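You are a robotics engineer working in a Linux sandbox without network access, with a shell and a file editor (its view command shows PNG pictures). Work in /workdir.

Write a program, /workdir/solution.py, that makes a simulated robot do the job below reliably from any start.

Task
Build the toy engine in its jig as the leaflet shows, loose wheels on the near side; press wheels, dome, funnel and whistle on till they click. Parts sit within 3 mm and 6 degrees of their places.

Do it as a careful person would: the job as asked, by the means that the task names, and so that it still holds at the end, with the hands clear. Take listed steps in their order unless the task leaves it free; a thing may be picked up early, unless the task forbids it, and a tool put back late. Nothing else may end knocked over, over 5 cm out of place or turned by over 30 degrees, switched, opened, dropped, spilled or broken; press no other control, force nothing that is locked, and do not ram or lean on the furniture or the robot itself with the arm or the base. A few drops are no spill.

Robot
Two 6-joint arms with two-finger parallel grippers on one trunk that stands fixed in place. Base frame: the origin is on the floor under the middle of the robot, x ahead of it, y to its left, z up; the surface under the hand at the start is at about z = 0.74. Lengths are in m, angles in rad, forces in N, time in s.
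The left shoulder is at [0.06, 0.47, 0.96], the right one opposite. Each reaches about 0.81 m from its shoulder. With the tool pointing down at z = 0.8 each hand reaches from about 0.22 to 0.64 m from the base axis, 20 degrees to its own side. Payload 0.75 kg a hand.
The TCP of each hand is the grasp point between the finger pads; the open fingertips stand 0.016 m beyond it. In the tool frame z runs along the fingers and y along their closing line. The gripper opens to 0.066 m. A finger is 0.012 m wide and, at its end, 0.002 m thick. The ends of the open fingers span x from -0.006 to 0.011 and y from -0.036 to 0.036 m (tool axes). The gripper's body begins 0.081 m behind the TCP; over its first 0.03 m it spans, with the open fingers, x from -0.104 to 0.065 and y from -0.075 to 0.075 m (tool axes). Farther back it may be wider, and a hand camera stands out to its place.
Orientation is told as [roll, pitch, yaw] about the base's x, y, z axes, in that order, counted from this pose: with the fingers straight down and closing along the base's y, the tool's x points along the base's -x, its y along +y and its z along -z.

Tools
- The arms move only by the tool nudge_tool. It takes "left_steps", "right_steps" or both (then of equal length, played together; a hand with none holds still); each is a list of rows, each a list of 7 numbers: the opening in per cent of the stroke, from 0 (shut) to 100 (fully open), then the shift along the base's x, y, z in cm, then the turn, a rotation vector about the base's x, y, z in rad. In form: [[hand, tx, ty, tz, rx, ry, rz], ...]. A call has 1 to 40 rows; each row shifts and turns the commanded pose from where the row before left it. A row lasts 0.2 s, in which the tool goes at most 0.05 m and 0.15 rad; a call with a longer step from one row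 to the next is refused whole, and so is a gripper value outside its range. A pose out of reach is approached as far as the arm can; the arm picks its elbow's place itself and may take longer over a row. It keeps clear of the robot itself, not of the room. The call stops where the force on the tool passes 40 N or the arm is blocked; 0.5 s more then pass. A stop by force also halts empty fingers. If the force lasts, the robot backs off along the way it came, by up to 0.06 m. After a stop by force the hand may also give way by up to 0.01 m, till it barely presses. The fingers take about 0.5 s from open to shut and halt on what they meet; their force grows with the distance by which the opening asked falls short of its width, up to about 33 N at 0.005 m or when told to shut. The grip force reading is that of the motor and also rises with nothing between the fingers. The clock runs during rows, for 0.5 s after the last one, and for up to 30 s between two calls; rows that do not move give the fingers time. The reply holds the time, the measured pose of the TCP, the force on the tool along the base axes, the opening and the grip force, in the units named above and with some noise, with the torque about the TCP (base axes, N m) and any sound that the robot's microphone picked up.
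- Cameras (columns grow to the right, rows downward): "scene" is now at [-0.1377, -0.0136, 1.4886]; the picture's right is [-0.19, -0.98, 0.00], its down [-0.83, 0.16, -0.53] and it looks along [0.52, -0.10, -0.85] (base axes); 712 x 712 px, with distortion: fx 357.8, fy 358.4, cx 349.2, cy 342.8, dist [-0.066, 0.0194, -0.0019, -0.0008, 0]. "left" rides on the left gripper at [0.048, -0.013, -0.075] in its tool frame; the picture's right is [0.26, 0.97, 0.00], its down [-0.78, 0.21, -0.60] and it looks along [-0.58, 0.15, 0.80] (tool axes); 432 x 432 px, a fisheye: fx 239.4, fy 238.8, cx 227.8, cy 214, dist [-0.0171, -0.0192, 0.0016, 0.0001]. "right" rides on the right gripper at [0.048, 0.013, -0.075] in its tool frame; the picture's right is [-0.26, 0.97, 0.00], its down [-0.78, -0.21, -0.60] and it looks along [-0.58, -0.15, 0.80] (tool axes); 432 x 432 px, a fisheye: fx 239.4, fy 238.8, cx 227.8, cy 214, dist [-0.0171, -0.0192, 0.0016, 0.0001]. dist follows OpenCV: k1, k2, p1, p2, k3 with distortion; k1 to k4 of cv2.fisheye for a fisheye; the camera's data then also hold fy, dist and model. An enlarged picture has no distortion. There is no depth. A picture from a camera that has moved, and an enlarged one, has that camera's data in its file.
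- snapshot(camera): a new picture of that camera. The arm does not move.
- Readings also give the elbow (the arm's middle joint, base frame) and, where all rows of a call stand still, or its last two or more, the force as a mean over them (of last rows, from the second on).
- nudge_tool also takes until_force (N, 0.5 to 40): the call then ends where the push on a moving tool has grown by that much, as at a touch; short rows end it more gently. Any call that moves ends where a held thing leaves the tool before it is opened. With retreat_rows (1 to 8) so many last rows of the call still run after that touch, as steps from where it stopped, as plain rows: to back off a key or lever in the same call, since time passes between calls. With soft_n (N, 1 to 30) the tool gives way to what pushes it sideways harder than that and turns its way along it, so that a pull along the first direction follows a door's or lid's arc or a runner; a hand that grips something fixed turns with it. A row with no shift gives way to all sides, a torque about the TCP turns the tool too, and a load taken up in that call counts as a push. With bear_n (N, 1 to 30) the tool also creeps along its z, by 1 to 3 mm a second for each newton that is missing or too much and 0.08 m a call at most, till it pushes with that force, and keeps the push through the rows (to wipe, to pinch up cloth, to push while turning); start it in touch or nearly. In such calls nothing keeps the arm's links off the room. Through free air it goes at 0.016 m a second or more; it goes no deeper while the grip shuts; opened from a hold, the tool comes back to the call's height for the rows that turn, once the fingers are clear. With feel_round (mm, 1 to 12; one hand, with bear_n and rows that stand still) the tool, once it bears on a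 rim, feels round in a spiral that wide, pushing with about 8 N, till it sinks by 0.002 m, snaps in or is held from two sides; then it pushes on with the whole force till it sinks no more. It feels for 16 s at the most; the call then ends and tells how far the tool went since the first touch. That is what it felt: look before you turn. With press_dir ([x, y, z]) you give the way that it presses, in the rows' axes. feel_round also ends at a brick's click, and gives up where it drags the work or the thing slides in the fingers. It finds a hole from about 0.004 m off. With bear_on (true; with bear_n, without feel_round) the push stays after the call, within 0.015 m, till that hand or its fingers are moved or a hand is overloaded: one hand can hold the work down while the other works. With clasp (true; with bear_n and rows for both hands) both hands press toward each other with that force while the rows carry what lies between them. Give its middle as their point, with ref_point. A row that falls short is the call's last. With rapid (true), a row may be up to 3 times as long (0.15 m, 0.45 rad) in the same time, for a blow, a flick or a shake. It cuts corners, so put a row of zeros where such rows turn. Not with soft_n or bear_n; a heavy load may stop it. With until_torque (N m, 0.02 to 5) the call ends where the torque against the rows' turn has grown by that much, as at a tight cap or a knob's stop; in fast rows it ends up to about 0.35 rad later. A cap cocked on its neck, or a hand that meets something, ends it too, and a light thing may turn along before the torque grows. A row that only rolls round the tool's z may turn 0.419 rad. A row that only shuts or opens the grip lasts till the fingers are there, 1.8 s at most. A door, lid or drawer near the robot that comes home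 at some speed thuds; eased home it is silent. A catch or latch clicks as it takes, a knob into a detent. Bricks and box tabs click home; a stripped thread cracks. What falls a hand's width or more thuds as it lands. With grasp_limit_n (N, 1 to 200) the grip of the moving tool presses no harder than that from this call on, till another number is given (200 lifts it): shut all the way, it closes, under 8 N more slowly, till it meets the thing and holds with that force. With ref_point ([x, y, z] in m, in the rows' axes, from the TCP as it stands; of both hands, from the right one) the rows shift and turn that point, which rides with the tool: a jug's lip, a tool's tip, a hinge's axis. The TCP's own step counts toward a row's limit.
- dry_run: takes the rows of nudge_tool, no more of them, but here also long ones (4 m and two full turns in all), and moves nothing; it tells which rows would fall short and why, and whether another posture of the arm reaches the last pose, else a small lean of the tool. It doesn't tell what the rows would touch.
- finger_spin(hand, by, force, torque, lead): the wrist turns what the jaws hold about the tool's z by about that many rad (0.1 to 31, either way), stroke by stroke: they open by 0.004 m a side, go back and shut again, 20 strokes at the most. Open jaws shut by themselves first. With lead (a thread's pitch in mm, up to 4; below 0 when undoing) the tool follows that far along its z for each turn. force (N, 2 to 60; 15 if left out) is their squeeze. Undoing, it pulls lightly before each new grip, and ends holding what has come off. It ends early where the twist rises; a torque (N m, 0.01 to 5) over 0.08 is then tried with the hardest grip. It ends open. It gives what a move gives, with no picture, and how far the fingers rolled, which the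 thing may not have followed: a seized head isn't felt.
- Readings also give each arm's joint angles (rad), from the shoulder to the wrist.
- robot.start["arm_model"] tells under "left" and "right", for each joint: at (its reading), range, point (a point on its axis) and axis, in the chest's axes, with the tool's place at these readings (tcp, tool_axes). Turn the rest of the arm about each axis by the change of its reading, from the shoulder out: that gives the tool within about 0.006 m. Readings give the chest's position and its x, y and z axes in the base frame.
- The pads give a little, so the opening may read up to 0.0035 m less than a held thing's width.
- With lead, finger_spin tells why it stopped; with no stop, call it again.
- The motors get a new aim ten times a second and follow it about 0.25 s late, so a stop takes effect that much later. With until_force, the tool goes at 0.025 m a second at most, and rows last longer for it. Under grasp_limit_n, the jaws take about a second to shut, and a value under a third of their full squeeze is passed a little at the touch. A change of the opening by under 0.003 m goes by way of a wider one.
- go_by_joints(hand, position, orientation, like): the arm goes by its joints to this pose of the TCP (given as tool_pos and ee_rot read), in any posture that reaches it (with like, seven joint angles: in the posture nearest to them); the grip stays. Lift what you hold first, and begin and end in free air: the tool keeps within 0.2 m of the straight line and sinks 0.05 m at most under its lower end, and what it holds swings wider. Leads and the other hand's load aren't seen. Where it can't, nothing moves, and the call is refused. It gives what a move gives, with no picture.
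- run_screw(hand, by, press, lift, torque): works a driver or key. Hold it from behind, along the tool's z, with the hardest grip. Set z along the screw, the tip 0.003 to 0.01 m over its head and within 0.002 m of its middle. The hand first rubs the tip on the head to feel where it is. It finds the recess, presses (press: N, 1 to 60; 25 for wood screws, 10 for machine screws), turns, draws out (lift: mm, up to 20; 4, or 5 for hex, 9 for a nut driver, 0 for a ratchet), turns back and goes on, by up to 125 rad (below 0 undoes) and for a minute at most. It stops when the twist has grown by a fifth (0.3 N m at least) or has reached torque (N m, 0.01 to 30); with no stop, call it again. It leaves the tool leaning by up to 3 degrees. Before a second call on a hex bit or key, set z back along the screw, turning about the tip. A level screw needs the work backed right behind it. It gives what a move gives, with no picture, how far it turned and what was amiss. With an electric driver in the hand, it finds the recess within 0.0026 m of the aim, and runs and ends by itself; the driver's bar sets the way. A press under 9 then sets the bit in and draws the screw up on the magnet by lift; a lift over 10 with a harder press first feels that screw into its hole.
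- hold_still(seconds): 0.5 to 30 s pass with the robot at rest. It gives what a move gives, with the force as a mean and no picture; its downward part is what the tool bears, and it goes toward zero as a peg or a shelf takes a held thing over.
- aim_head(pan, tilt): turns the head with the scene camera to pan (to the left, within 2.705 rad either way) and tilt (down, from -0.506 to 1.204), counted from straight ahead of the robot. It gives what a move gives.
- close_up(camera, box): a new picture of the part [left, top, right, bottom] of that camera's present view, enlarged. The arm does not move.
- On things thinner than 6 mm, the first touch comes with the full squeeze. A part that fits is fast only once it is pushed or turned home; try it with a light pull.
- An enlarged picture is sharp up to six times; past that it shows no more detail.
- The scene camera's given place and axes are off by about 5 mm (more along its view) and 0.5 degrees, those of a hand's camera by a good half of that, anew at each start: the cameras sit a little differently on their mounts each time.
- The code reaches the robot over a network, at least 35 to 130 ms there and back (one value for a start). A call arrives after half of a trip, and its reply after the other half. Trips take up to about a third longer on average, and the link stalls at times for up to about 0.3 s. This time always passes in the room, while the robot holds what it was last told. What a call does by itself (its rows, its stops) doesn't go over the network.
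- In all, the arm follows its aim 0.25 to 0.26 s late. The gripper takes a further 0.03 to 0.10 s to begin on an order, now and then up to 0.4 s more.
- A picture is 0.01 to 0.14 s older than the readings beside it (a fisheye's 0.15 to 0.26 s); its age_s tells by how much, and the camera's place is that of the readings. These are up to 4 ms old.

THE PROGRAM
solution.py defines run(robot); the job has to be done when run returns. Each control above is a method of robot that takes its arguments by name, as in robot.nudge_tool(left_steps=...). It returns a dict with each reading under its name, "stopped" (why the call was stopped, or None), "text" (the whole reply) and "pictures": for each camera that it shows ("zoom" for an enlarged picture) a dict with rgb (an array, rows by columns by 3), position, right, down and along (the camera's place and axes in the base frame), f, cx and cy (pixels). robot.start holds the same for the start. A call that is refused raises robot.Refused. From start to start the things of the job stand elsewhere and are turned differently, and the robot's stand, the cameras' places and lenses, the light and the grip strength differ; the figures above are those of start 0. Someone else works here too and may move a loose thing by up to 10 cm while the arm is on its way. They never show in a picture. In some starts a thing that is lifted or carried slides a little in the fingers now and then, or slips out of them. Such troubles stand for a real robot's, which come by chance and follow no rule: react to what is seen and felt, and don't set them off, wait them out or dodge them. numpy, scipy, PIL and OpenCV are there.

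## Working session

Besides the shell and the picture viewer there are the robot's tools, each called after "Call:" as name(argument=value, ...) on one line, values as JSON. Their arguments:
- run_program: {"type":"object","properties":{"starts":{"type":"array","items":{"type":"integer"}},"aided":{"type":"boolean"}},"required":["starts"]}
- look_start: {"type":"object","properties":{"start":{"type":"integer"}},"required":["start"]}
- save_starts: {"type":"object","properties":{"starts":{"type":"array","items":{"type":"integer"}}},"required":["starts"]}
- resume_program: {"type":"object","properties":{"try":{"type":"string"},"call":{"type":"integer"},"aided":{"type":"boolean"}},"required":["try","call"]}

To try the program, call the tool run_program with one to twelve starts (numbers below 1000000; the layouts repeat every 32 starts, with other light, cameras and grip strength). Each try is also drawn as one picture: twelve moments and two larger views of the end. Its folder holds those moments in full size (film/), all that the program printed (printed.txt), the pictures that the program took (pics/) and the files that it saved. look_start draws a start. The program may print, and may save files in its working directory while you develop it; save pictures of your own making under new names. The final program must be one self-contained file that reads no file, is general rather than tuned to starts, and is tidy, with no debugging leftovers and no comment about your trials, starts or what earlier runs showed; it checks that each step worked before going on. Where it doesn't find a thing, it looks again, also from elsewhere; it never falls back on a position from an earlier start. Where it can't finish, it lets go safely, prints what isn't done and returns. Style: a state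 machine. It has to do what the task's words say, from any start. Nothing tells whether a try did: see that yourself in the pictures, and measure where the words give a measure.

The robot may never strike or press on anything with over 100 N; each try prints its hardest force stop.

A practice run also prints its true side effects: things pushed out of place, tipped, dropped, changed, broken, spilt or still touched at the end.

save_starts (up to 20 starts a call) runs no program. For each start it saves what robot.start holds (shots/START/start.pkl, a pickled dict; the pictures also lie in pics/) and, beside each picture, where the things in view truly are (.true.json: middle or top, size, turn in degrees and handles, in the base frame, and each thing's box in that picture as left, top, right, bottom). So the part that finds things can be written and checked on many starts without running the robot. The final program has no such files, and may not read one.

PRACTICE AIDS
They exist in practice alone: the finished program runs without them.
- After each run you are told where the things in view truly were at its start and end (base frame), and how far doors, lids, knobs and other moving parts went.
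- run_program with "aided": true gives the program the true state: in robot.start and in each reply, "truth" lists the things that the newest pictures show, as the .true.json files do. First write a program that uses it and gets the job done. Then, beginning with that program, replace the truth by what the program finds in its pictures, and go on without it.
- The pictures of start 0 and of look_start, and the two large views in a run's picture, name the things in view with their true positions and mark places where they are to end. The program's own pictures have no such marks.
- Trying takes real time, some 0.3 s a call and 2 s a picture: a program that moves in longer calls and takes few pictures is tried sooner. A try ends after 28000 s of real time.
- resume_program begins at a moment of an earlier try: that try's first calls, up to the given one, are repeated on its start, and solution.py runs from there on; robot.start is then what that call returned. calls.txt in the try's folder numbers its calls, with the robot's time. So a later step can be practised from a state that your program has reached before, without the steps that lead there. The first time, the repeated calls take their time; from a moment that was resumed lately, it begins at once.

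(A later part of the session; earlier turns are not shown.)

View /workdir/tmp/m.png

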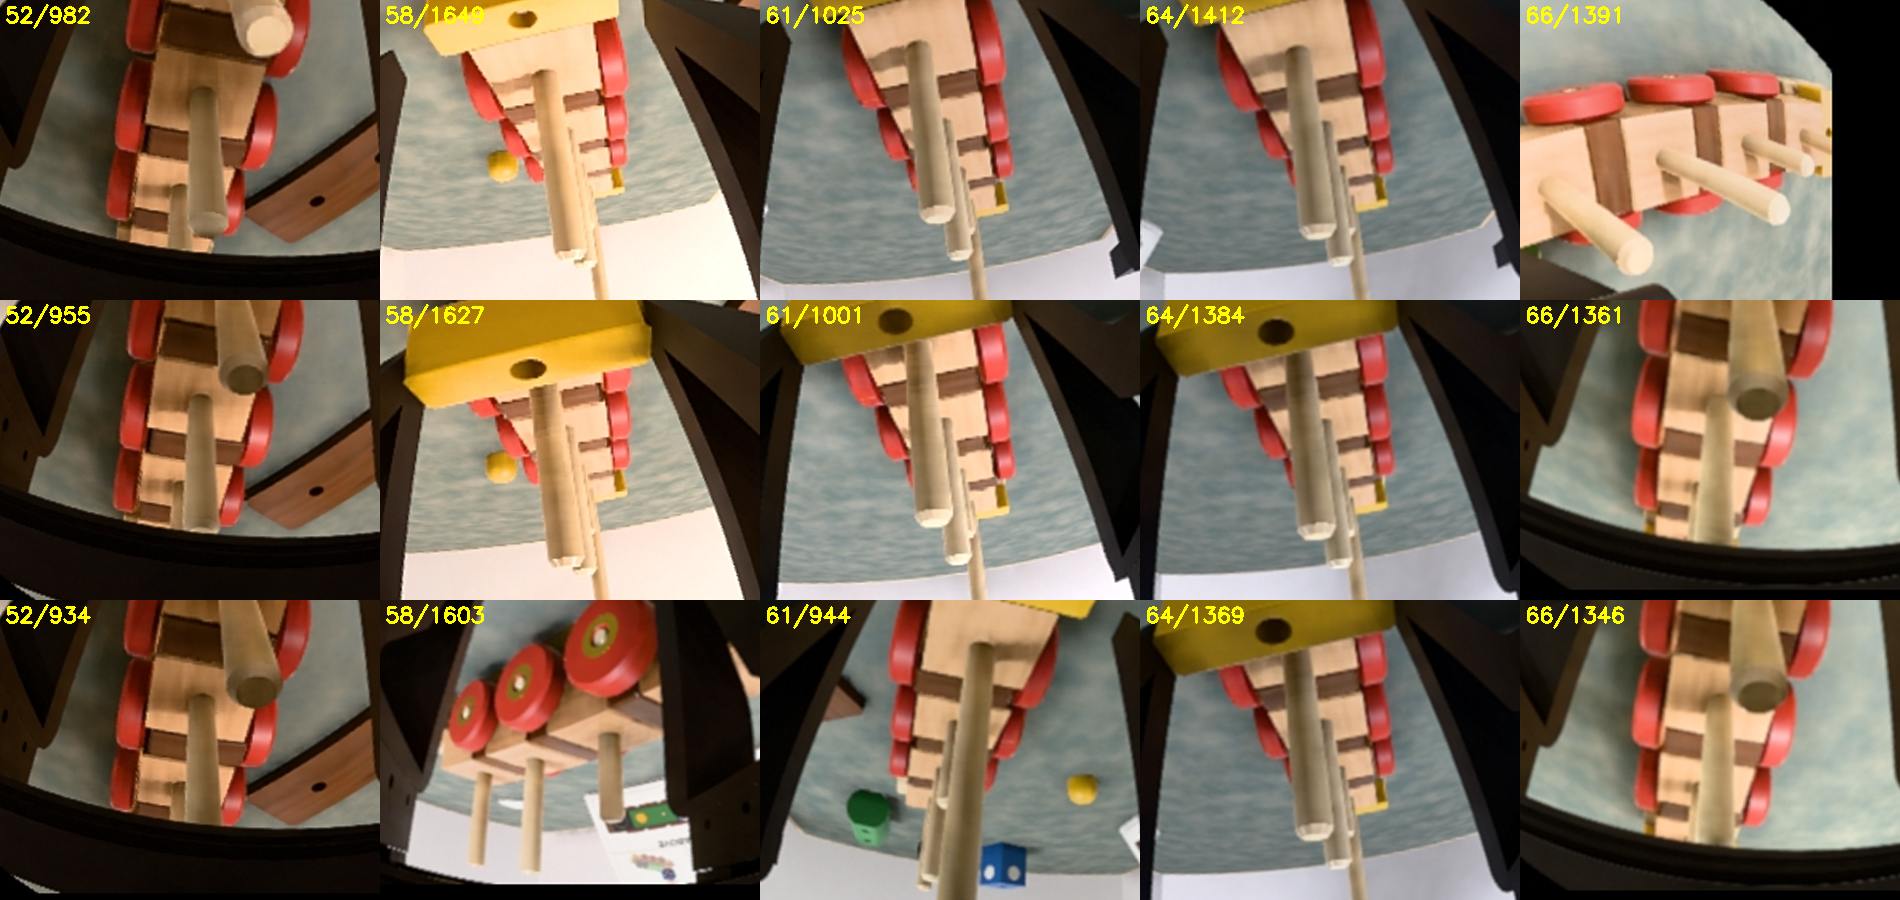

